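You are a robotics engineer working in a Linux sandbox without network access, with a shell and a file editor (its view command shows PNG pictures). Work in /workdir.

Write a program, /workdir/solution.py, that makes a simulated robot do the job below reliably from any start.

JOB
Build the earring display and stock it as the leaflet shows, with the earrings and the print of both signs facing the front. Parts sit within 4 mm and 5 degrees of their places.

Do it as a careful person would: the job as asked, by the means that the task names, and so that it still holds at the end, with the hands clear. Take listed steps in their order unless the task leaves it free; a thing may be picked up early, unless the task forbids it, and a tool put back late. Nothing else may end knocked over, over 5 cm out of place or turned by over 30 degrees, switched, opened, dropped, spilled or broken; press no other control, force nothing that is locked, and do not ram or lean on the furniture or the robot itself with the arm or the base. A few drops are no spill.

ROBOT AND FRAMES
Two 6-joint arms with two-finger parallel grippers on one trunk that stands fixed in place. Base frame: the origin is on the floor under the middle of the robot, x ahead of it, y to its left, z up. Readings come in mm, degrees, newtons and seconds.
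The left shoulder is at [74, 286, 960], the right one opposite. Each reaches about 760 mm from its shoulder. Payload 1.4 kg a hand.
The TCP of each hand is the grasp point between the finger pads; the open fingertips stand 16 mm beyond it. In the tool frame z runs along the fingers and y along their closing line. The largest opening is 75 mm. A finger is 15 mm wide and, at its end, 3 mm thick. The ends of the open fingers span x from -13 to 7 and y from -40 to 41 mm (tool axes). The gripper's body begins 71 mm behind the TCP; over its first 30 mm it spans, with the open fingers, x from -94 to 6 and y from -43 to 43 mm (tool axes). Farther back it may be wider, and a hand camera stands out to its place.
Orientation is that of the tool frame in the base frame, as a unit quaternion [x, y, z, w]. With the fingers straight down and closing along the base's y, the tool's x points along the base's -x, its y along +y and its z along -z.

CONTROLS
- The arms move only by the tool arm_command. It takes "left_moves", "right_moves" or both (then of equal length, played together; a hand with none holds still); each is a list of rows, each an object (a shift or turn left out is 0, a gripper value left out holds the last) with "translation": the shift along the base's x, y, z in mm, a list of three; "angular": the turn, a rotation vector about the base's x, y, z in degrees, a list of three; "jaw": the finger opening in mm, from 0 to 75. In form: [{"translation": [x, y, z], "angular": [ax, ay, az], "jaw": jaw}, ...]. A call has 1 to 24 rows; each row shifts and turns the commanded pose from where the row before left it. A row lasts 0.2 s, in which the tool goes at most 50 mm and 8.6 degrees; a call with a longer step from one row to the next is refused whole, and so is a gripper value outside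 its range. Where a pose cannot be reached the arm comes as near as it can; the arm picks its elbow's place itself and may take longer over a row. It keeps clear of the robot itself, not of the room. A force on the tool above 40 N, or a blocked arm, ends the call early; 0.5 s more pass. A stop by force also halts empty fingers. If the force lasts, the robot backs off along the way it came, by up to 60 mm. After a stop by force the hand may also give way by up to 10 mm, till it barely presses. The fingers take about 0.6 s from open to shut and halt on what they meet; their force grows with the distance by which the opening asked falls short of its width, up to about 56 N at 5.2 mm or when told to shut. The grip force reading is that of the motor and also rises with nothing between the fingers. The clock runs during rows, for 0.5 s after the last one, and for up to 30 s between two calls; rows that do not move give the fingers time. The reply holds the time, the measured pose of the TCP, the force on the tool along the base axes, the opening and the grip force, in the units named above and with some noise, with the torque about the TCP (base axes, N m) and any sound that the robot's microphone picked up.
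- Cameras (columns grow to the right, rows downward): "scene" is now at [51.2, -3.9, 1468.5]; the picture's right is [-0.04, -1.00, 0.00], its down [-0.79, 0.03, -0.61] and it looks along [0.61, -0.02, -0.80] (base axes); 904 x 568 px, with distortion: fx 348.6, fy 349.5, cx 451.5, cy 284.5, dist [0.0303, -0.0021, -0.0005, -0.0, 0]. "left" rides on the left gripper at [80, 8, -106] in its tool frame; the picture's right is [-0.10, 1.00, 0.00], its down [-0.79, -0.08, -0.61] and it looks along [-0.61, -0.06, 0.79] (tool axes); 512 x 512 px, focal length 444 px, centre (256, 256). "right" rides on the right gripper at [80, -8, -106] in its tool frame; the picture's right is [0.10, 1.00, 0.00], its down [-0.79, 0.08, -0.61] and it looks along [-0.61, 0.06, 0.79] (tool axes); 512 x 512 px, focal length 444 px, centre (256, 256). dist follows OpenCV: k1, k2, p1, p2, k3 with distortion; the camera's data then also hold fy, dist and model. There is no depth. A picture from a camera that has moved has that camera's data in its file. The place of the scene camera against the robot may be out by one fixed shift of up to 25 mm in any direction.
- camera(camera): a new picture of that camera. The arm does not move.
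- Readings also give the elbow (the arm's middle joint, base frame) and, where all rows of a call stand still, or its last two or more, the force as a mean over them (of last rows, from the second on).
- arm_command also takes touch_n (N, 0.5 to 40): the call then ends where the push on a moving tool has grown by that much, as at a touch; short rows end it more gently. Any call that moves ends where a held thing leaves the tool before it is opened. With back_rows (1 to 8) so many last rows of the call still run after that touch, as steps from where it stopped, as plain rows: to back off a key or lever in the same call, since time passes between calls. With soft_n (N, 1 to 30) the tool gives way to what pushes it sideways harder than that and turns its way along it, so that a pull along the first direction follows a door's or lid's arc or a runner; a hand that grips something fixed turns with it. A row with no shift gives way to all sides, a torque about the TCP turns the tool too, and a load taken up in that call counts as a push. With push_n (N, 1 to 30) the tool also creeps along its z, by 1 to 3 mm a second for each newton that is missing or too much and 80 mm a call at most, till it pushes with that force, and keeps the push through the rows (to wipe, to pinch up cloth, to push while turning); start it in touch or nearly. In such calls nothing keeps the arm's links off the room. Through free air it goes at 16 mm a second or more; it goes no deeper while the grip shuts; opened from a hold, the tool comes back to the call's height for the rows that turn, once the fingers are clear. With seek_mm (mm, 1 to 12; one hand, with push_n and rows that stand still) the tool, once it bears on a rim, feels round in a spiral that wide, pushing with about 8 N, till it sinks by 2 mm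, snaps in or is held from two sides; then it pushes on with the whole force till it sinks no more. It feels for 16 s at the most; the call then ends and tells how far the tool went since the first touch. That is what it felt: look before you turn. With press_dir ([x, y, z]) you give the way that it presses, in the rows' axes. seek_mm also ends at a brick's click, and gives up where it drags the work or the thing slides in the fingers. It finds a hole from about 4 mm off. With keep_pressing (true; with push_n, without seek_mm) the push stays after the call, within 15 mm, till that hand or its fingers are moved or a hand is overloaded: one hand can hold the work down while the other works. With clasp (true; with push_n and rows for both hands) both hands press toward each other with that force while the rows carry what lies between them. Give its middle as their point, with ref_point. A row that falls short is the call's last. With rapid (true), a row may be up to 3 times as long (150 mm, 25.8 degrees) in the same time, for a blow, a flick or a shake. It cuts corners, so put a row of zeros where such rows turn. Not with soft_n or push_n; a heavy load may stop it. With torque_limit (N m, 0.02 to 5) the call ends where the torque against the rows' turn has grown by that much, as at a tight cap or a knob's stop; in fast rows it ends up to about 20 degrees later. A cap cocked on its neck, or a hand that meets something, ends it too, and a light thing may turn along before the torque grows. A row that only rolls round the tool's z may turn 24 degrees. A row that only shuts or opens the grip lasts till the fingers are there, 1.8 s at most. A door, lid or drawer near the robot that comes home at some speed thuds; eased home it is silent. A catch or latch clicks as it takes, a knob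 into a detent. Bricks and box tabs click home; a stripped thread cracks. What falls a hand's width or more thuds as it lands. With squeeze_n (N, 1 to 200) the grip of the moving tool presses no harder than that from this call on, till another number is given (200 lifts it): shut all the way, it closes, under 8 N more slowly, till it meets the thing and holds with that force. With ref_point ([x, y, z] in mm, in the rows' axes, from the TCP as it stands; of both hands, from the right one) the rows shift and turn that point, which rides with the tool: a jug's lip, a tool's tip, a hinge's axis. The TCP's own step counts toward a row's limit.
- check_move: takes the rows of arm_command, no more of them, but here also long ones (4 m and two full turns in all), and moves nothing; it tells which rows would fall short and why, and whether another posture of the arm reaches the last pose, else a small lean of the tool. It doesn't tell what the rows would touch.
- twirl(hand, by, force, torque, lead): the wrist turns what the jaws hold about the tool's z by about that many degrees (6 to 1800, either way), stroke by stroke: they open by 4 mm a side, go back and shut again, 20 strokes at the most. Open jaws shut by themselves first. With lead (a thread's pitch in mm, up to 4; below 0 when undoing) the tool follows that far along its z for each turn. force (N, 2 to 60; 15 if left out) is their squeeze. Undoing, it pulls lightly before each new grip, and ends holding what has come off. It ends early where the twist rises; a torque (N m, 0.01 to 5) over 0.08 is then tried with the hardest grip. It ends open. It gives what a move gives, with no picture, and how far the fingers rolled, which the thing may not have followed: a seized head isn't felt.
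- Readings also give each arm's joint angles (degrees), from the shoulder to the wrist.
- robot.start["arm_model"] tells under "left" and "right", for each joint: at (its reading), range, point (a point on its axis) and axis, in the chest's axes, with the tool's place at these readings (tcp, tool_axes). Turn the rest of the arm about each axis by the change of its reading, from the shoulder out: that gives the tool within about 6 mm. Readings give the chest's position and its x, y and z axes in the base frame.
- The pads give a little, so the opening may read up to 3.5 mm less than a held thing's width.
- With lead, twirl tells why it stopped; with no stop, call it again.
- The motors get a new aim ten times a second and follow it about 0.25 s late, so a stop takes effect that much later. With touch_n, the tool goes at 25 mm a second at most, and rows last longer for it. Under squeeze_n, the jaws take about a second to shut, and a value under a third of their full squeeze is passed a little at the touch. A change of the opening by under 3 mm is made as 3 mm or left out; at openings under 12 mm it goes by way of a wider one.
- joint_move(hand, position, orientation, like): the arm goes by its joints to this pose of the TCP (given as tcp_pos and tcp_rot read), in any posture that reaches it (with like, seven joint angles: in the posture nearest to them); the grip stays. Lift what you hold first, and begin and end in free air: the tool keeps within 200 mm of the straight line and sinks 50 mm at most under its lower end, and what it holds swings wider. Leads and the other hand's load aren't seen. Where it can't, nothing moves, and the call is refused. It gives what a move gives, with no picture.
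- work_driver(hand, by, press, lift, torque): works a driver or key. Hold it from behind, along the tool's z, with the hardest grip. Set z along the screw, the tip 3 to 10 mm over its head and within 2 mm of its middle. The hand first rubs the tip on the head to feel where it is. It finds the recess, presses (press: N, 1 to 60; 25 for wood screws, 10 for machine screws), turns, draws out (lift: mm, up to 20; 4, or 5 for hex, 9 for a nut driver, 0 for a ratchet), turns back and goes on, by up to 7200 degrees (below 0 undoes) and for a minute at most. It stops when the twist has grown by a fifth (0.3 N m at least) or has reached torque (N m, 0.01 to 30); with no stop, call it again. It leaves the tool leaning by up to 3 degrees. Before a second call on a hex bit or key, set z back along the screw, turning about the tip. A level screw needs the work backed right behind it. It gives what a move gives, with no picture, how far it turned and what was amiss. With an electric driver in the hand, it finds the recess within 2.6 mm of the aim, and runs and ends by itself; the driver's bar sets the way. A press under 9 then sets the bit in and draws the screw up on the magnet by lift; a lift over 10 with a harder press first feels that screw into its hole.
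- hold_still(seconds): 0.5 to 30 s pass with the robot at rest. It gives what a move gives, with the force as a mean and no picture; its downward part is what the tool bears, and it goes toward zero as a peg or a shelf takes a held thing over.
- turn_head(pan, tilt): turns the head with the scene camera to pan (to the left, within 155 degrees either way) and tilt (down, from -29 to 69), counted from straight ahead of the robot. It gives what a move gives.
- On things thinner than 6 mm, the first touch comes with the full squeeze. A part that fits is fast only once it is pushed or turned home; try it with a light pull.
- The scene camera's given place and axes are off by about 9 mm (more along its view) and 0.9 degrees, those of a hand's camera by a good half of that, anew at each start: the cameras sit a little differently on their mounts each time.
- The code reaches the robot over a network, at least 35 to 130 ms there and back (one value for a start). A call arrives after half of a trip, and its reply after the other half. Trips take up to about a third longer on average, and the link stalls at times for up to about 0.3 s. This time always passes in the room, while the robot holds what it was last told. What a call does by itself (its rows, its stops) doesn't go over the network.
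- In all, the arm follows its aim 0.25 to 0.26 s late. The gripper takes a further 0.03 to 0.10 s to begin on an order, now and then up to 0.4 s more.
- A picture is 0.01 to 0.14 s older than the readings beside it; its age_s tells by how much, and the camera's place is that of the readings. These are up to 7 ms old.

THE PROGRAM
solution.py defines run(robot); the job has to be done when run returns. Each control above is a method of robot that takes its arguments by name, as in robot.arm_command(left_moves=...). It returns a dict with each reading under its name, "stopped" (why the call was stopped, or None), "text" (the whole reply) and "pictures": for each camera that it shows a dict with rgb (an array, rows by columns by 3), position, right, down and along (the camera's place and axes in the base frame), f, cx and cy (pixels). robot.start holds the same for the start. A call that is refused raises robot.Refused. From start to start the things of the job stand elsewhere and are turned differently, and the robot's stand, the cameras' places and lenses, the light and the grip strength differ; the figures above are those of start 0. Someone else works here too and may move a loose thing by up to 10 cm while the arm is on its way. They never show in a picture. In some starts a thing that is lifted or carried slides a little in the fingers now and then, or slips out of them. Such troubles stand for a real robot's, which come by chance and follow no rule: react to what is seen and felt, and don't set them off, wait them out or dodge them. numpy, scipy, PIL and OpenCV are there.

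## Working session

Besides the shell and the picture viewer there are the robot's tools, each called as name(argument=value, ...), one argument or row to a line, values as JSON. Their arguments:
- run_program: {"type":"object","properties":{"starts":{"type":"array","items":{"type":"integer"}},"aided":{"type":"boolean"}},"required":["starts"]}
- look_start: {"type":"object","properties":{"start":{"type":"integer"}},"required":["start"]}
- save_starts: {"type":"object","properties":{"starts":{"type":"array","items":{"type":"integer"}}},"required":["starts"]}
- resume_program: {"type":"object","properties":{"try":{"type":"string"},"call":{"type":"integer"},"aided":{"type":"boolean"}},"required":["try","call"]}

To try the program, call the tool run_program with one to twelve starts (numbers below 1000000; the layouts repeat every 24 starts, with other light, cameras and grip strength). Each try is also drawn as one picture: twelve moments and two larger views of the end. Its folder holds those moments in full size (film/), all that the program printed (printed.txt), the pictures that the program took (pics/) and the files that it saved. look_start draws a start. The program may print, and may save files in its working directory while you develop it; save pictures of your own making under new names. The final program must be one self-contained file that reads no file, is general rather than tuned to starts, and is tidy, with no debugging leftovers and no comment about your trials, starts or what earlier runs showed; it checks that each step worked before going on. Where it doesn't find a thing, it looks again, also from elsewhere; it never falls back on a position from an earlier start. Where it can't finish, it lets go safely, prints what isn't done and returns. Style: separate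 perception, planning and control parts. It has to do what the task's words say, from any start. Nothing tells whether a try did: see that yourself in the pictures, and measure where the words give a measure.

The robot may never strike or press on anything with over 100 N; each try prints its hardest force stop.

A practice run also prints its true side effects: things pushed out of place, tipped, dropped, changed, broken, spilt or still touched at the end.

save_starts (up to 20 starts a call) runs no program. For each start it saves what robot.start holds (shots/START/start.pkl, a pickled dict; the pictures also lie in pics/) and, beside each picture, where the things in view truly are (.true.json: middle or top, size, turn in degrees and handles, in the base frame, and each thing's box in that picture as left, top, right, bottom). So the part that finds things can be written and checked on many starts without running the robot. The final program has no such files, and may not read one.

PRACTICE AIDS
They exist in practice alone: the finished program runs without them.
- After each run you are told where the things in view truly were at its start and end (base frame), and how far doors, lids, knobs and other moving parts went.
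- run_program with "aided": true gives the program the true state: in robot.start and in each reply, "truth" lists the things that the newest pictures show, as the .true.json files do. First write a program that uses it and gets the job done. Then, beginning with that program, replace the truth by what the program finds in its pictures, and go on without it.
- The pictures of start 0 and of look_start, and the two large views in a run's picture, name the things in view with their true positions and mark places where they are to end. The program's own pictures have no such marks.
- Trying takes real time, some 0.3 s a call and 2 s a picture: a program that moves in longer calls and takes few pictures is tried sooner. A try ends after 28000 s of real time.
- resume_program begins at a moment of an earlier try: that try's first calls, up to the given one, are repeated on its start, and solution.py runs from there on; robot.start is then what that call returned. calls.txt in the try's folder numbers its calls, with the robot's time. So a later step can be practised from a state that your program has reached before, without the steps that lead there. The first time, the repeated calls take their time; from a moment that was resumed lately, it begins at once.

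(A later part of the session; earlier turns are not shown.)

```bash
cd /workdir/dev; cat src/i_sliding.py src/j_job.py
```

```text
# ======================================================================================
# Control: sliding the base and the card rest over the table
# ======================================================================================

RIM_JAW = 31.
FRICTION = {'base': 17., 'card rest': 5.}
CLIMB = {'base': 4.5, 'card rest': 8.}


class Hauling:
    """Slides a thing that a hand has hold of, piece by piece, leading the arm by the friction that it learns."""

    def __init__(self, hands, hand, name, pusher=None):
        """A hand that only pushes is not held down by the thing; 'pusher' is the pose in which it is to stay."""
        self.hands, self.belief, self.hand, self.arm, self.name = hands, hands.belief, hand, hands.arms[hand], name
        self.hold, self.friction, self.chunk, self.sink = self.belief.relative(hand, name), FRICTION[name], 5, None
        self.width = self.arm.opening
        if pusher is not None:
            self.hold, self.friction, self.chunk, self.sink, self.width = pusher, 3., 3, 1.5, -1

    def along(self, path, allowed=7):
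        belief, name = self.belief, self.name
        passed, stalls = 0, 0
        for _ in range(len(path) // self.chunk + 8):
            off = length(stride(belief.spot(name), path[passed:passed + 2 * self.chunk]))
            passed += off.argmin()
            if off.min() > 35 or stalls > 1:
                break
            if passed == len(path) - 1 and off[-1] < allowed:
                return
            before = belief.spot(name)
            self.slide_to(path[min(passed + self.chunk, len(path) - 1)])
            stalls += length(stride(before, belief.spot(name))) < 3
        if length(stride(belief.spot(name), path[-1])) > 3 * allowed:
            raise Slipped(f'the {name} does not follow the hand')

    def slide_to(self, goal):
        belief, name, hand = self.belief, self.name, self.hand
        start = belief.spot(name)
        way = stride(start, goal)
        heading = way / length(way)
        shares = np.r_[0, 0, np.linspace(0, 1, int(length(way) / 5) + 2)[1:], 1, 1]
        efforts = np.r_[.5, np.ones(len(shares) - 2), 0]
        load = self.friction * np.r_[heading[:2], 0, 0, 0, 1.2 * GYRATION * heading[2]]
        with contextlib.suppress(Blocked, Slipped):
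            tools = belief.on_table(start + np.outer(shares, way / STRIDE)) @ shift(z=-(self.sink or 0)) @ self.hold
            self.arm.bear(tools, np.outer(efforts, load), belief.world(name)[:3, 3])
        self.arm.relax()
        slip = self.locate()
        lag = stride(belief.spot(name), goal)
        self.hands.say('   slide', way, 'lag', lag, 'F', float(self.friction), 'slip', slip, self.arm.opening) #D
        if length(slip) > 15 or slip[2] > CLIMB[name]:
            raise Slipped(f'the {name} has slipped in the hand')
        self.hold = shift(*slip[:2]) @ self.hold
        if self.sink is not None:
            self.sink = np.clip(self.sink + .6 * slip[2], 0, 6)
        self.friction = np.clip(self.friction + .25 * lag @ heading, 3, 23)

    def locate(self):
        """Finds the thing at the hand, and tells how far the fingertips have slipped on it.

        So near a view, from an arm that has been under load, says nothing sure about the arm itself.
        """
        belief, name, hand = self.belief, self.name, self.hand

        def slip(guess):
            return carry(guess.relative(hand, name), TIP * Z) - carry(self.hold, TIP * Z)

        belief.put(name, 'table', flat(spot_of(belief.world(hand) @ inverse(self.hold))), lying(3, 2))
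        if self.arm.opening < self.width / 2:
            raise Setback(f'the {name} has slipped out of the hand')
        before = belief.copy()
        belief.loosen(name, lying(2, 1))
        if not self.hands.look([hand], name, plausible=lambda guess: slip(guess)[2] > -6):
            raise Setback(f'the {name} is not at the hand')
        slipped, seen = slip(belief), belief.relative(name, hand)
        belief.adopt(before)
        belief.local[name] = flat(spot_of(belief.world(hand) @ seen))
        return slipped


class Sliding:
    """Brings the base and the card rest to where the arms can work at them."""

    def __init__(self, hands):
        self.hands, self.belief = hands, hands.belief

    def move_base(self, path):
        hands, belief = self.hands, self.belief
        for _ in range(10):
            off = length(stride(belief.spot('base'), path))
            if off[-1] < 21:
                return
            if off.min() > 30:
                break
            path = path[min(off.argmin(), len(path) - 3):]
            hand, grip, count = choose_hold(belief, hands.fence, 'base', rim_grips(), 40, path)
            hands.say('RIM', hand, count, len(path), grip[:3, 3], grip[:3, 2]) #D
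            hands.park(OTHER[hand])
            self.pinch_rim(hand, grip)
            try:
                with contextlib.suppress(Slipped):
                    Hauling(hands, hand, 'base').along(path[:count])
            finally:
                hands.withdraw(hand, RIM_JAW)
        raise Setback('the base does not get to its place')

    def pinch_rim(self, hand, grip):
        """Sinks one finger into a long slot of the base and shuts the jaws on the rim beside it."""
        hands, belief, arm = self.hands, self.belief, self.hands.arms[hand]

        def tool(height, aside=0):
            return shift(z=height) @ belief.world('base') @ grip @ shift(y=aside)

        hands.go(hand, arm.posture_for(tool(40)), RIM_JAW)
        belief.loosen('base', lying(2, .8))
        drift = 0
        for _ in range(5):
            for height in (22, RIM_BITE + 4):
                if not hands.look([hand], 'base'):
                    raise Setback('the base is not where it was')
                arm.glide(tool(height))
            arm.settle(tool(height), tool(height) @ shift(z=TIP), np.array([2, .7, 1.5, 1.5, 1.5, 1]), 4)
            arm.glide(tool(-2, -drift), 3, free=False)
            hands.look([hand], 'base')
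            drift = np.clip(drift + .8 * gap(grip, belief.relative(hand, 'base'))[1], -4, 4)
            hands.say('   rim', gap(grip, belief.relative(hand, 'base'))) #D
            if belief.relative(hand, 'base')[2, 3] < grip[2, 3] + 3:
                arm.set_jaw(0)
                if abs(arm.opening - (RIM_TO - RIM_FROM)) < 3:
                    return
                arm.set_jaw(RIM_JAW)
            arm.glide(tool(22), free=False)
        raise Setback('the finger does not find the slot of the base')

    def draw_rest(self, goal):
        """Draws the card rest near by one of its cards."""
        hands, belief = self.hands, self.belief
        card = handle_of_rest(belief)
        cost, hand, grip = choose_grip(belief, hands.fence, card, [belief.on_table(goal) @ belief.local[card]])
        hands.say('DRAW', card, hand, cost, grip[:3, 3], grip[:3, 2]) #D
        if not np.isfinite(cost):
            raise Setback('no grip on the card rest is in reach')
        hands.park(OTHER[hand])
        hands.close_on(card, hand, grip)
        try:
            Hauling(hands, hand, 'card rest').along(path_through(belief.spot('card rest'), goal), 8)
        finally:
            hands.withdraw(hand, thickness_of(card) + JAW_PLAY)

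    def push_rest(self, goal):
        """Pushes the card rest back by its front face."""
        hands, belief = self.hands, self.belief
        path = path_through(belief.spot('card rest'), goal)
        hand, hold, count = choose_hold(belief, hands.fence, 'card rest', pushers(), 0, path)
        hands.say('PUSH', hand, count, len(path), hold[:3, 3], hold[:3, 2]) #D
        arm = hands.arms[hand]
        hands.go(hand, arm.posture_for(belief.world('card rest') @ shift(0, -12, 30) @ hold), 0)
        belief.loosen('card rest', lying(2, .8))
        for away in (10, 4, -1):
            if not hands.look([hand], 'card rest'):
                raise Setback('the card rest is not where it was')
            arm.glide(belief.world('card rest') @ shift(y=-away) @ hold, free=away > 0)
        with contextlib.suppress(Slipped):
            Hauling(hands, hand, 'card rest', hold).along(path[:count], 12)
        arm.glide(shift(z=30) @ belief.world(hand) @ shift(z=-15), free=False)
# ======================================================================================
# The job
# ======================================================================================

HEAD_TURNS = ((0, 54), (-14, 48), (16, 58))
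AWKWARD = 12.


class Job:
    """The leaflet's steps in their order.  After a setback the hands draw back and the table is surveyed anew."""

    def __init__(self, robot):
        self.rig = Rig(robot)
        self.belief, self.hands = self.rig.belief, Hands(self.rig)
        self.sliding = Sliding(self.hands)
        self.picture = self.bench = self.workplace = self.rest_home = None
        self.seats, self.drawn = [], False
        self.undone = ['base', *SIDES, *SHELVES, *CARDS, 'price', 'header', 'card rest', 'upright cards']

    def run(self):
        self.rig.park_both()
        self.attempt(self.survey, tries=2)
        for hand in HANDS:
            self.attempt(self.calibrate, hand)
        self.mark_out()
        colours = self.picture.card_colours()
        self.attempt(self.place_base, seats_in_order(self.belief, colours), tries=12)
        self.undone.remove('base')
        self.seats = seats_in_order(self.belief, colours)
        for seat in self.seats:
            self.attempt(self.install, seat, tries=5)
            self.undone.remove(seat.name)
        self.attempt(self.return_rest)
        self.undone.remove('card rest')
        self.attempt(self.tidy_cards, tries=3)
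        self.undone.remove('upright cards')

    def attempt(self, step, *subjects, tries=4):
        for number in range(1, tries + 1):
            try:
                if number > 1:
                    self.hands.draw_back()
                    self.survey()
                return step(*subjects)
            except Setback as setback:
                if number == tries:
                    raise
                print(f'Trying again: {setback}.')

    def leave(self):
        """Ends with the hands empty and clear of everything."""
        for step in (self.hands.draw_back, self.hands.put_back, self.hands.draw_back):
            try:
                step()
            except Setback as setback:
                print(f'While clearing the hands: {setback}.')

    def survey(self):
        for pan, tilt in HEAD_TURNS:
            self.picture = Survey(self.belief, self.rig.scene(pan, tilt))
            missing = self.picture.locate()
            if not missing:
                if self.bench is None:
                    self.mark_out()
                return
        raise Setback(f'not found: {", ".join(missing)}')

    def mark_out(self):
        self.bench = self.picture.bench()
        self.hands.fence = self.bench.fence

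    def calibrate(self, hand):
        """Learns where a hand's camera sits from its fingers, and the arm's errors from the things on the table."""
        hands, belief, arm = self.hands, self.belief, self.rig.arms[hand]
        target = belief.world('base')[:3, 3]
        hands.visit(hand, target, ['base'], lambda later: later.sensitivity(hand, 'base'), near=300)
        for jaw in (25, 50, WIDE_OPEN):
            arm.set_jaw(jaw)
            view = self.rig.view(hand)
            belief.adopt(Fit(belief, lambda guess: dots_of_fingers(guess, view)).belief)
        if not hands.look([hand], *LOOSE_THINGS):
            raise Setback(f'the {hand} camera does not find the base')
        hands.say('calibrated', hand, belief.offset[hand], gap(MOUNT[hand], belief.local[hand + ' camera'])) #D
        hands.park(hand)

    def place_base(self, seats):
        """Step 1: the base comes to where both arms reach all its seats, facing the front."""
        belief = self.belief
        self.hands.put_back()
        path = slide_path(belief, self.bench, choose_workplace(belief, self.bench, seats))
        self.hands.say('WORKPLACE', path[0], path[-1], len(path)) #D
        for name in SHELVES:
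            if in_the_way(belief, name, belief.spot(name), path) > 0:
                self.set_aside(name, path)
        self.sliding.move_base(path)
        self.workplace = belief.spot('base')

    def set_aside(self, name, path, suits=lambda belief: True):
        """Lays a shelf down elsewhere."""
        hands, belief = self.hands, self.belief
        for spot in parking_spots(belief, self.bench, name, path):
            for spot in (spot, spot + (0, 0, 180)):
                cost, hand, grip = choose_grip(belief, hands.fence, name, [belief.on_table(spot)])
                if np.isfinite(cost) and suits(belief.moved(name, spot)):
                    hands.say('PARK', name, belief.spot(name), spot, hand, cost) #D
                    hands.pick(name, hand, grip)
                    return hands.set_down(name, hand, 'table', flat(spot))
        raise Setback(f'no place to put the {name} aside')

    def grip_cost(self, belief, seat):
        """The cost of the best grip for a seat; a shelf is taken to lie whichever way round suits better."""
        cost = seat.best_grip(belief, self.bench.fence)[0]
        if seat.kind == 'shelf':
            belief.swap_ends(seat.name)
            other = seat.best_grip(belief, self.bench.fence)[0]
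            if other < cost:
                return other
            belief.swap_ends(seat.name)
        return cost

    def install(self, seat):
        """Fetches a part, unless it is in a hand already, and puts it in its seat."""
        hands, belief = self.hands, self.belief
        if belief.parent[seat.name] not in HANDS:
            if not belief.riders('base') and length(stride(belief.spot('base'), self.workplace)) > 20:
                self.place_base(self.seats)
            self.bring_within_reach(seat)
            cost, hand, grip = seat.best_grip(belief, hands.fence)
            if not np.isfinite(cost):
                raise Setback(f'no grip on the {seat.name} is in reach')
            hands.say('INSTALL', seat.name, hand, cost, seat.end, grip[:3, 3], grip[:3, 2]) #D
            hands.pick(seat.name, hand, grip, 0 if seat.holds(belief) else LIFT)
        Fitting(hands, belief.parent[seat.name], seat).run()

    def bring_within_reach(self, seat):
        """Where no one grip suits both a part's place and its seat, the part is moved on the way.

        The card rest is drawn near, a shelf is laid down elsewhere, a card stops over in the bottom shelf.
        """
        belief, card_seats = self.belief, [other for other in self.seats if other.kind == 'card']
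        awkward, in_rest = self.grip_cost(belief, seat) > AWKWARD, belief.parent[seat.name] == 'card rest'
        if in_rest and not self.drawn and (awkward or seat.name == handle_of_rest(belief)):
            spot = choose_drawn_spot(belief, self.bench, header_seat())
            if length(stride(belief.spot('card rest'), spot)) > 10:
                if self.rest_home is None:
                    self.rest_home = belief.spot('card rest')
                self.sliding.draw_rest(spot)
            self.drawn, awkward = True, self.grip_cost(belief, seat) > AWKWARD
        if awkward and seat.kind == 'shelf':
            self.set_aside(seat.name, belief.spot('base')[None], lambda later: self.grip_cost(later, seat) < AWKWARD)
            self.grip_cost(belief, seat)
        elif awkward and in_rest and seat in card_seats[:-2]:
            self.hands.say('STAGE') #D
            self.install(slot_seat(seat.name, card_seats[-1].parent, CARD_X, 0, 11))

    def return_rest(self):
        if self.rest_home is None:
            return
        for _ in range(4):
            back = carry(inverse(flat(self.belief.spot('card rest'))), np.r_[self.rest_home[:2], 0])[1]
            if back < 20:
                return
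            self.sliding.push_rest(spot_of(self.belief.world('card rest') @ shift(y=back)))
        raise Setback('the card rest does not go back')

    def leaning_cards(self):
        """Looks over the cards on the display and names those that do not clearly stand upright."""
        hands, belief, leans = self.hands, self.belief, dict.fromkeys(CARDS)
        for hand in HANDS:
            unclear = [card for card in CARDS if leans[card] is None]
            if unclear:
                unsettle_display(belief, hands.filled, .5)
                later = belief.copy()
                for card in unclear:
                    later.loosen(card, (0, 0, 0, 4, 0, 0))
                target = np.mean([belief.world(card)[:3, 3] for card in unclear], axis=0) + 30 * Z
                hands.visit(hand, target, steady_family(belief, 'base') + unclear,
                            functools.partial(lean_sensitivity, cards=unclear), belief=later, near=200)
                if hands.look([hand], 'base'):
                    leans.update({card: card_lean(belief, hands.views, card) for card in unclear})
        hands.say('LEANS', [lean and round(float(lean), 1) for lean in leans.values()], [hands.truth(card)[-2:] for card in CARDS]) #D
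        return {card: lean or 0 for card, lean in leans.items() if lean is None or abs(lean) > LEAN_ALLOWED}

    def stand_up(self, card):
        cost, hand, fork = choose_fork(self.belief, self.bench.fence, card)
        self.hands.say('STAND', card, hand, cost, fork[:3, 3], fork[:3, 2]) #D
        if np.isfinite(cost):
            Righting(self.hands, card, hand, fork).run()

    def tidy_cards(self):
        """The cards have play in their slots, and any touch on the display may tip them; so they are stood up last."""
        for _ in range(6):
            leans = self.leaning_cards()
            if not leans:
                return
            for card in sorted(leans, key=lambda card: (leans[card] < 0, -self.belief.world(card)[2, 3])):
                self.stand_up(card)
        raise Setback('some cards keep leaning')


def run(robot):
    job = Job(robot)
    try:
        job.run()
    except Setback as setback:
        print(f'Giving up: {setback}.  Not done: {", ".join(job.undone)}.')
    job.leave()
```

```bash
cd /workdir/dev; cat src/f_planning.py src/f_seats.py
```

```text
# ======================================================================================
# Planning: clearance, routes, viewpoints and grips
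# ======================================================================================

FAR = 45.
JAW_PLAY = 16.
STAND_OFF, LIFT = 32., 30.
FORK_OPEN, FORK_NARROW, FORK_DEPTH = 25., 6., 9.
ROBOT_BODY = Shape([((-300, -470, 0), (163, 470, 852)), ((-100, -60, 0), (90, 60, 1600))], [])


def room_to_body(hand, postures, opening):
    points, radii = arm_cloud(hand, postures, opening)
    return (ROBOT_BODY.distance(points.reshape(-1, 3)).reshape(len(postures), -1) - radii)[:, :-4].min(1)


class Space:
    """Everything that one arm, and what it holds, could run into."""

    def __init__(self, belief, hand, fence, ignore=(), alone=False):
        self.belief, self.hand = belief, hand
        held = belief.riders(hand)
        self.load = np.vstack([np.zeros((0, 3))] + [carry(belief.relative(name, hand), shape_of(name).points[::3])
                                                    for name in held if name not in ignore])
        self.solids = [(shape_of(name), inverse(belief.world(name)))
                       for name in belief.things() if name not in held and name not in ignore]
        self.solids += [(shape, np.eye(4)) for shape in (fence, ROBOT_BODY) if shape]
        self.top = belief.world('table')[2, 3]
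        self.balls, self.radii = np.zeros((0, 3)), np.zeros(0)
        if not alone:
            self.avoid_other_arm(belief.true_joints(OTHER[hand]))

    def avoid_other_arm(self, q):
        other = OTHER[self.hand]
        balls, radii = arm_cloud(other, q, self.belief.opening[other])
        keep = (radii > 0) | (np.arange(len(radii)) % 7 == 0)
        self.balls, self.radii = np.vstack([self.balls, balls[keep]]), np.r_[self.radii, radii[keep] + 14]

    def cloud(self, postures, opening):
        points, radii = arm_cloud(self.hand, postures, opening)
        return (np.concatenate([carry(tool_pose(self.hand, postures), self.load), points], 1),
                np.r_[np.zeros(len(self.load)), radii])

    def room_to_other_arm(self, postures, opening):
        points, radii = self.cloud(postures, opening)
        keep = (radii > 0) | (np.arange(len(radii)) % 5 == 0)
        apart = cdist(points[:, keep].reshape(-1, 3), self.balls) - self.radii
        return (apart.min(1, initial=FAR + 60).reshape(len(postures), -1) - radii[keep]).min(1)

    def room(self, points, radii):
        """The least distance to the table and the solids, up to FAR, for each of many clouds of balls."""
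        every, every_radius = points.reshape(-1, 3), np.tile(radii, len(points))
        room = np.minimum(every[:, 2] - self.top - every_radius + 4 * (every_radius == 0), FAR)
        for shape, to_shape in self.solids:
            local = carry(to_shape, every)
            near = (np.abs(local - shape.middle) - shape.size / 2).max(1) - every_radius < room
            if shape is ROBOT_BODY:
                near &= np.tile(np.arange(len(radii)) < len(radii) - 4, len(points))
            room[near] = np.minimum(room[near], shape.distance(local[near]) - every_radius[near])
        return room.reshape(len(points), -1).min(1)

    def clearance(self, postures, opening):
        room = self.room(*self.cloud(postures, opening))
        return np.minimum(room, self.room_to_other_arm(postures, opening)) if len(self.balls) else room

    def slack(self, postures):
        """By how many degrees the joints are from their limits, and the elbow from the robot's neck."""
        elbow = np.abs(arm_links(self.hand, postures)[2][..., :2])
        to_neck = length((elbow - ROBOT_BODY.high[1, :2]).clip(0)) - 55
        return np.minimum(joint_slack(self.belief.as_read(self.hand, postures)), to_neck / 4)

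    def reach(self, tools):
        return self.slack(joints_for(self.hand, tools))


JOINT_COST = np.array([8, 8, 7, 4, 3, 2.])


def travel(q0, q1):
    """Roughly how far the hand goes between two postures."""
    return length((q1 - q0) * JOINT_COST)


def route(space, start, goal, opening):
    """Postures to go through, by straight moves of the joints, from start to goal."""
    ends = np.array([start, goal])
    end_room, end_places = space.clearance(ends, opening), tool_pose(space.hand, ends)[:, :3, 3]
    for margin in (28, 18, 10, 6):
        def free(a, b):
            postures = np.linspace(a, b, int(travel(a, b) / 14) + 2)
            away = cdist(tool_pose(space.hand, postures)[:, :3, 3], end_places)
            needed = np.minimum(margin, (end_room - 2 + .25 * (away - 8).clip(0)).min(1))
            return all((space.clearance(postures[k::4], opening) > needed[k::4]).all()
                       for k in range(min(4, len(postures))))

        path = [start, goal] if free(start, goal) else detour(space, start, goal, free)
        if path:
            k = 0
            while k < len(path) - 2:
                if free(path[k], path[k + 2]):
                    del path[k + 1]
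                else:
                    k += 1
            return path[1:]
    raise NoWay(f'no free way for the {space.hand} arm')


def detour(space, start, goal, free):
    """Grows a tree of free moves from each end, mostly upward and back, until the two meet."""
    trees = [[start]], [[goal]]
    for attempt in range(160):
        tree, other_tree = trees[attempt % 2], trees[1 - attempt % 2]
        branch = tree[0 if attempt < 16 else RANDOM.integers(len(tree))]
        lift = pose(RANDOM.normal((-25, 0, 55), 10 + min(attempt, 45)))
        q = joints_for(space.hand, lift @ tool_pose(space.hand, branch[-1]))
        q[3:] += RANDOM.normal(0, min(attempt / 2, 18), 3)
        q[2] = max(q[2], JOINT_LOW[2] + 6)
        if attempt > 16 and attempt % 6 < 2:
            q = branch[-1] + RANDOM.uniform(0, .6, 6) ** 2 * (PARKED[space.hand] - branch[-1])
        if space.slack(q) < 1 or not free(branch[-1], q):
            continue
        tree.append(branch + [q])
        for other in sorted(other_tree, key=lambda path: travel(path[-1], q))[:2] + other_tree[-1:]:
            if free(q, other[-1]):
                path = tree[-1] + other[::-1]
                return path[::-1] if attempt % 2 else path
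    return None


def viewpoints(space, target, opening, near=170, far=380):
    """Free postures from which the hand's camera has the target in the open part of its picture."""
    count = 12000
    heading, down = RANDOM.uniform(-130, 130, count), RANDOM.uniform(8, 80, count)
    angles = np.c_[heading, down + 90, RANDOM.normal(90, 22, count)]
    aside = np.c_[RANDOM.normal(8, 6, count), RANDOM.normal(0, 6, count)]
    sight = Rotation.from_euler('ZYZ', angles, degrees=True)
    cameras = np.tile(np.eye(4), (count, 1, 1))
    cameras[:, :3, :3] = (sight * Rotation.from_euler('XY', -aside, degrees=True)).as_matrix()
    cameras[:, :3, 3] = target - sight.apply(Z) * RANDOM.uniform(near, far, (count, 1))
    postures = joints_for(space.hand, cameras @ inverse(space.belief.local[f'{space.hand} camera']))
    postures, free = postures[(space.slack(postures) > 5) & (np.abs(postures[:, 4]) < 70)], []
    for first in range(0, len(postures), 150):
        if len(free) < 60:
            free += list(postures[first:first + 150][space.clearance(postures[first:first + 150], opening) > 24])
    return free[:60]


def foresee(belief, hand, q, names):
    """The belief as sure as it would be after a picture from this posture, and how many dots that would show."""
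    belief = belief.copy()
    belief.set_joints(hand, belief.as_read(hand, q))
    spots = dots_of_things(belief, [View(belief, hand)], names)
    information = spots.by_state.T * (.35 * spots.weight) @ spots.by_state
    belief.cov = np.linalg.solve(np.eye(len(information)) + belief.cov @ information, belief.cov)
    return belief, len(spots.weight)


def doubt_after(belief, hand, q, names, concern):
    belief, count = foresee(belief, hand, q, names)
    rows = concern(belief)
    return np.sqrt(np.trace(rows @ belief.cov @ rows.T)) * (1 + 40 / (10 + count))


def ranked_views(space, target, names, concern, **distances):
    """Postures for a look at the named things, the most telling first."""
    belief, hand = space.belief, space.hand
    postures = viewpoints(space, target, belief.opening[hand], **distances)
    here = belief.true_joints(hand)
    return sorted(postures, key=lambda q: doubt_after(belief, hand, q, names, concern) * (1 + travel(here, q) / 5000))


def pinch(point, tilt, across, flip):
    """Tool pose that pinches a plate along 'across', leaning in its plane, with the lowest corner at the point."""
    along = np.cross(across, Z)
    z = np.sin(tilt * RAD) * along - np.cos(tilt * RAD) * Z
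    y = flip * across
    return pose(point - TIP * z + 6 * abs(np.sin(tilt * RAD)) * Z, np.c_[np.cross(y, z), y, z])


@functools.cache
def grips_for(kind):
    """Tool poses in the part's own axes, and their costs."""
    shape = SHAPES[kind]
    if kind == 'side':
        grips = [(pinch(np.array([0, y, z]), -tilt, X, -1), np.hypot(y - 28, z - 55) / 25 + abs(tilt - 40) / 25)
                 for tilt in (20, 30, 40, 50, 60, 70) for y, z in ((35, 75), (25, 55), (10, 52), (-5, 48), (-12, 36))]
    else:
        bite, offsets, reach = {'card': (14, (0, -8, 8), 8), 'price': (14, (0, -8, 8), 8),
                                'header': (20, (0, -20, 20, -40, 40, -60, 60), 25),
                                'shelf': (10, (0, -15, 15, -30, 30, -45, 45), 20)}[kind]
        grips = [(pinch(np.array([x, 0, shape.size[2] - bite]), tilt, Y, flip), abs(x) / reach + abs(tilt) / 15)
                 for x in offsets for tilt in range(-56, 57, 8) for flip in (1, -1)]
    poses, costs = (np.array(column) for column in zip(*grips))
    points, radii = hand_cloud(np.array([poses, poses @ shift(z=-STAND_OFF)]), thickness_of(kind) + JAW_PLAY)
    room = (shape.distance(points.reshape(-1, 3)).reshape(points.shape[:-1]) - radii).min((0, 2))
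    return poses[room > 3.5], (costs + 3 / room.clip(3.5))[room > 3.5]


def as_gripped(belief, name):
    """The pose by which a thing is taken.  A card that leans in a shelf is taken with an upright hand."""
    if belief.parent[name] not in SHELVES:
        return belief.world(name)
    standing = belief.world(belief.parent[name]) @ upright(belief, name)
    return pose(carry(belief.world(name), 30 * Z) - carry(standing, 30 * Z)) @ standing


def fetching(belief, name, grips):
    """The tool poses on the way of picking a thing up, each with the play of the jaws there."""
    tools = as_gripped(belief, name) @ grips
    return [(tools, JAW_PLAY), (tools @ shift(z=-STAND_OFF), JAW_PLAY), (shift(z=LIFT) @ tools, 0)]


def delivering(goals, grips):
    tools = goals[..., None, :, :] @ grips
    return [(some, 0) for some in tools[:-1]] + [(tools[-1], JAW_PLAY), (tools[-1] @ shift(z=-STAND_OFF), JAW_PLAY)]


def awkwardness(space, thickness, stages, costs):
    """Adds to the grips' costs how near they come to the joints' limits and to things; infinite if too near."""
    costs = costs.copy()
    postures = [joints_for(space.hand, tools) for tools, _ in stages]
    for slack in map(space.slack, postures):
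        costs += np.where(slack > 1.5, 3 / slack.clip(1.5), np.inf)
    for some, (_, play) in zip(postures, stages):
        able = np.isfinite(costs)
        if able.any():
            room = space.clearance(some[able], thickness + play)
            costs[able] += np.where(room > 3.5, 3 / room.clip(3.5), np.inf)
    return costs


def easiest(belief, fence, name, thickness, poses, stages, costs):
    """The cost, hand and tool pose that do best through all stages."""
    choices = []
    for hand in HANDS:
        total = awkwardness(Space(belief, hand, fence, ignore=[name], alone=True), thickness, stages, costs)
        choices.append((total.min(), hand, poses[total.argmin()]))
    return min(choices, key=lambda choice: choice[0])


def choose_grip(belief, fence, name, goals, toe=(0, 0, 0)):
    """The cost, hand and grip that suit best both where a thing is and at the goals; near its toe if possible."""
    poses, costs = grips_for(kind_of(name))
    return easiest(belief, fence, name, thickness_of(name), poses,
                   fetching(belief, name, poses) + delivering(np.array(goals), poses),
                   costs + length(poses[:, :2, 3] - toe[:2]) / 70)


def choose_jaw(space, thickness, tool):
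    """How wide the jaws open round a thing, to have about as much room outside as inside."""
    postures = joints_for(space.hand, np.array([tool @ shift(z=-back) for back in (7, 20, STAND_OFF)]))
    return max(thickness + JAW_PLAY + np.arange(0, 17, 4),
               key=lambda jaw: min((jaw - thickness) / 2, space.clearance(postures, jaw).min()))


def way_out(space, tool, opening):
    """Where to draw the hand back to, in the plane of its pads: clear of all things, and best along its fingers."""
    angles, ways = grid(range(-60, 61, 20), (STAND_OFF, 1.5 * STAND_OFF)).T
    steps = -np.c_[np.sin(angles * RAD), 0 * angles, np.cos(angles * RAD)] * ways[:, None]
    tools = np.array([[tool @ pose(share * step) for share in (.25, .5, .75, 1)] for step in steps])
    postures = joints_for(space.hand, tools)
    merit = space.clearance(postures.reshape(-1, 6), opening).reshape(-1, 4).clip(max=6).sum(1)
    merit += space.clearance(postures[:, -1], 0).clip(max=12) + 2 * space.slack(postures).min(1).clip(max=1)
    return tools[(merit - np.abs(angles) / 15 - ways / 12).argmax(), -1]


def choose_fork(belief, fence, card):
    """The cost, hand and pose, in the upright card's axes, of open fingers that straddle its top.

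    Under the header the hand has to lean to the front.
    """
    point = Z * (SHAPES['card'].size[2] - FORK_DEPTH)
    cases = grid(range(-40, 41, 8), (1, -1), range(0, 21, 4))
    poses = np.array([turn_about(point + Z * FORK_DEPTH / 2, X, lean) @ pinch(point, tilt, Y, flip)
                      for tilt, flip, lean in cases])
    here = belief.world(belief.parent[card]) @ upright(belief, card)
    stages = [(shift(z=height) @ here @ poses, 3) for height in (0, STAND_OFF)]
    stages += [(here @ poses @ turn_about(HUB, Z, roll), FORK_NARROW + 3 - FORK_OPEN) for roll in (-11, 11)]
    return easiest(belief, fence, card, FORK_OPEN, poses, stages, np.abs(cases[:, 0]) / 25 + cases[:, 2] / 60)
# ======================================================================================
# Planning: where each part belongs and how it goes in
# ======================================================================================

class Seat:
    """A part's place, given by where its two lower ends come to rest in what holds it.

    The seat's axes: x along the part, y across it, z up.  Nothing is chamfered, so the part goes in
    aslant: the end called 'end' (-1 or 1 along x) comes first, with the other one higher by 'rise'.
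    """

    def __init__(self, name, ends, depth, rise):
        self.name, self.kind, self.ends, self.depth, self.rise = name, kind_of(name), ends, depth, rise
        self.holders = list(dict.fromkeys(holder for holder, _ in ends))
        self.bridges = len(self.holders) == 2
        self.half = SIDE_X if self.bridges else SHAPES[self.kind].size[:2].max() / 2
        self.axes = turn(Z, 90 if self.kind == 'side' else 0)
        self.parent = 'base' if self.bridges else self.holders[0]
        self.roll = {'shelf': -4, 'header': 3}.get(self.kind, 0)
        self.feels = X + Y if self.kind == 'shelf' else Y
        self.hover, self.end = 7, 1

    def stages(self):
        """The header goes into the sides' notches first; then its own notches go over the sides."""
        if self.kind != 'header':
            return [self]
        lower_ends = [(holder, point - HALVING_DEPTH * Z) for holder, point in self.ends]
        halving = Seat(self.name, lower_ends, HALVING_DEPTH, 5)
        halving.feels, halving.hover, halving.roll, halving.end = X, 4, 0, self.end
        return [self, halving]

    def frame(self, belief):
        a, b = (carry(belief.world(holder), np.array(point)) for holder, point in self.ends)
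        x = (b - a) / length(b - a)
        y = np.cross(Z, x) / length(np.cross(Z, x))
        return pose((a + b) / 2, np.c_[x, y, np.cross(x, y)])

    def part(self, belief):
        """The part's pose in the seat's axes."""
        return inverse(self.frame(belief)) @ belief.world(self.name) @ self.axes

    def tilt(self, belief):
        return gap(np.eye(4), self.part(belief))[3:]

    def placed(self, belief, part=np.eye(4)):
        """The part's pose in the room, from its pose in the seat's axes."""
        return self.frame(belief) @ part @ self.axes.T

    def tip(self, end):
        return X * self.half * end

    def miss(self, belief, end):
        """How far one end of the part is from its place."""
        holder, point = self.ends[end > 0]
        way = carry(belief.world(self.name) @ self.axes, self.tip(end)) - carry(belief.world(holder), np.array(point))
        return way @ self.frame(belief)[:3, :3]

    def caught(self, belief, end):
        along, across, height = self.miss(belief, end)
        return abs(along) < 20 and abs(across) < 2.5 and -15 < height < self.depth - 2.5

    def holds(self, belief):
        return self.caught(belief, -1) and self.caught(belief, 1)

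    def possible(self, belief):
        """No end can lie deeper than its place, nor below the rim unless it is in line."""
        misses = [self.miss(belief, end) for end in (-1, 1)]
        return all(z > -2.5 and (z > self.depth - 4 or abs(y) < 3.5) for _, y, z in misses if self.kind != 'header')

    def home(self, belief, end):
        """Where one end of the part belongs, in the seat's axes; leaning holders shift it a little."""
        holder, point = self.ends[end > 0]
        return carry(inverse(self.frame(belief)) @ belief.world(holder), np.array(point)) - self.tip(end)

    def slanted(self, end, place, other_y, other_z, roll=0):
        """A pose in the seat's axes, given the shift of one end and the other end's y and z."""
        yaw, pitch = np.degrees(end * (place[1:] - np.array([other_y, other_z])) / 2 / self.half)
        return pose(place + self.tip(end)) @ turn(Z, yaw) @ turn(Y, -pitch) @ turn(X, roll) @ pose(-self.tip(end))

    def landing(self, end):
        """Where an end is set down: off its place to the side from which an edge of it catches."""
        if self.kind == 'shelf':
            return np.array([2.2 * end, 1.2 if self.ends[0][1][2] == STEP_TOP[-1] else 2.2, 0])
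        return self.feels * (end, 1, 0) * 1.5 if self.bridges else -X * end * 7.

    def approach(self, height):
        place = self.landing(self.end) + Z * (self.depth + height)
        return self.slanted(self.end, place, place[1], place[2] + self.rise, self.roll)

    def goals(self, belief):
        return np.array([self.placed(belief, self.approach(25)), self.placed(belief, self.approach(-4)),
                         self.stages()[-1].placed(belief)])

    def best_grip(self, belief, fence):
        """The cost, hand and grip for putting the part in; also settles which end goes in first."""
        choices = []
        for self.end in (-1, 1):
            toe = carry(self.axes, self.tip(self.end))
            choices.append((*choose_grip(belief, fence, self.name, self.goals(belief), toe), self.end))
        *choice, self.end = min(choices, key=lambda choice: choice[0])
        return choice

    def sensitivity(self, belief):
        """How the two ends' misses change with the state."""
        return np.vstack([(transfer(self.axes @ pose(self.tip(end))) @ belief.sensitivity(self.name, holder))[:3]
                          for end, (holder, _) in zip((-1, 1), self.ends)])

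    def concern(self, belief):
        return self.sensitivity(belief) * np.c_[[1 if self.bridges else .6, 1, .7] * 2]

    def bind(self, belief):
        """Takes in that both ends of the part lie in their places, up to their play."""
        belief.take_in(self.sensitivity(belief), -np.r_[self.miss(belief, -1), self.miss(belief, 1)], (.7, 1, .4) * 2)
        if self.kind == 'shelf':
            belief.take_in(belief.sensitivity(self.name, 'base')[3:4], -self.tilt(belief)[:1], [.15])


def slot_seat(name, holder, x, y, rise):
    kind = kind_of(name)
    along = (Y if kind == 'side' else X) * SHAPES[kind].size[:2].max() / 2
    middle = np.array([x, y, shape_of(holder).size[2] - SLOT_DEPTH[kind]])
    return Seat(name, [(holder, middle - along), (holder, middle + along)], SLOT_DEPTH[kind], rise)


def shelf_seat(name, level):
    return Seat(name, [(side, (0, TENON_Y[level], STEP_TOP[level])) for side in SIDES], TENON_HEIGHT, 20)


def header_seat():
    return Seat('header', [(side, (0, NOTCH_Y, NOTCH_FLOOR)) for side in SIDES], POST_TOP - NOTCH_FLOOR, 14)


def seats_in_order(belief, colours):
    """The leaflet's steps.  The farthest shelf gets the easiest seat, and the cards go in from the top row down."""
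    shelves = sorted(SHELVES, key=lambda name: -belief.spot(name)[0])
    seats = [slot_seat(SIDES[way > 0], 'base', way * SIDE_X, SIDE_Y, 18) for way in (1, -1)]
    seats += [shelf_seat(name, level) for level, name in enumerate(shelves)]
    cards = list(CARDS)
    for level, way in itertools.product((2, 1, 0), (1, -1)):
        cards.remove(card := next(name for name in cards if colours[name] == STOCK[level][way > 0]))
        seats.append(slot_seat(card, shelves[level], way * CARD_X, 0, 11))
    return seats + [slot_seat('price', 'base', 0, PRICE_Y, 12), header_seat()]
```

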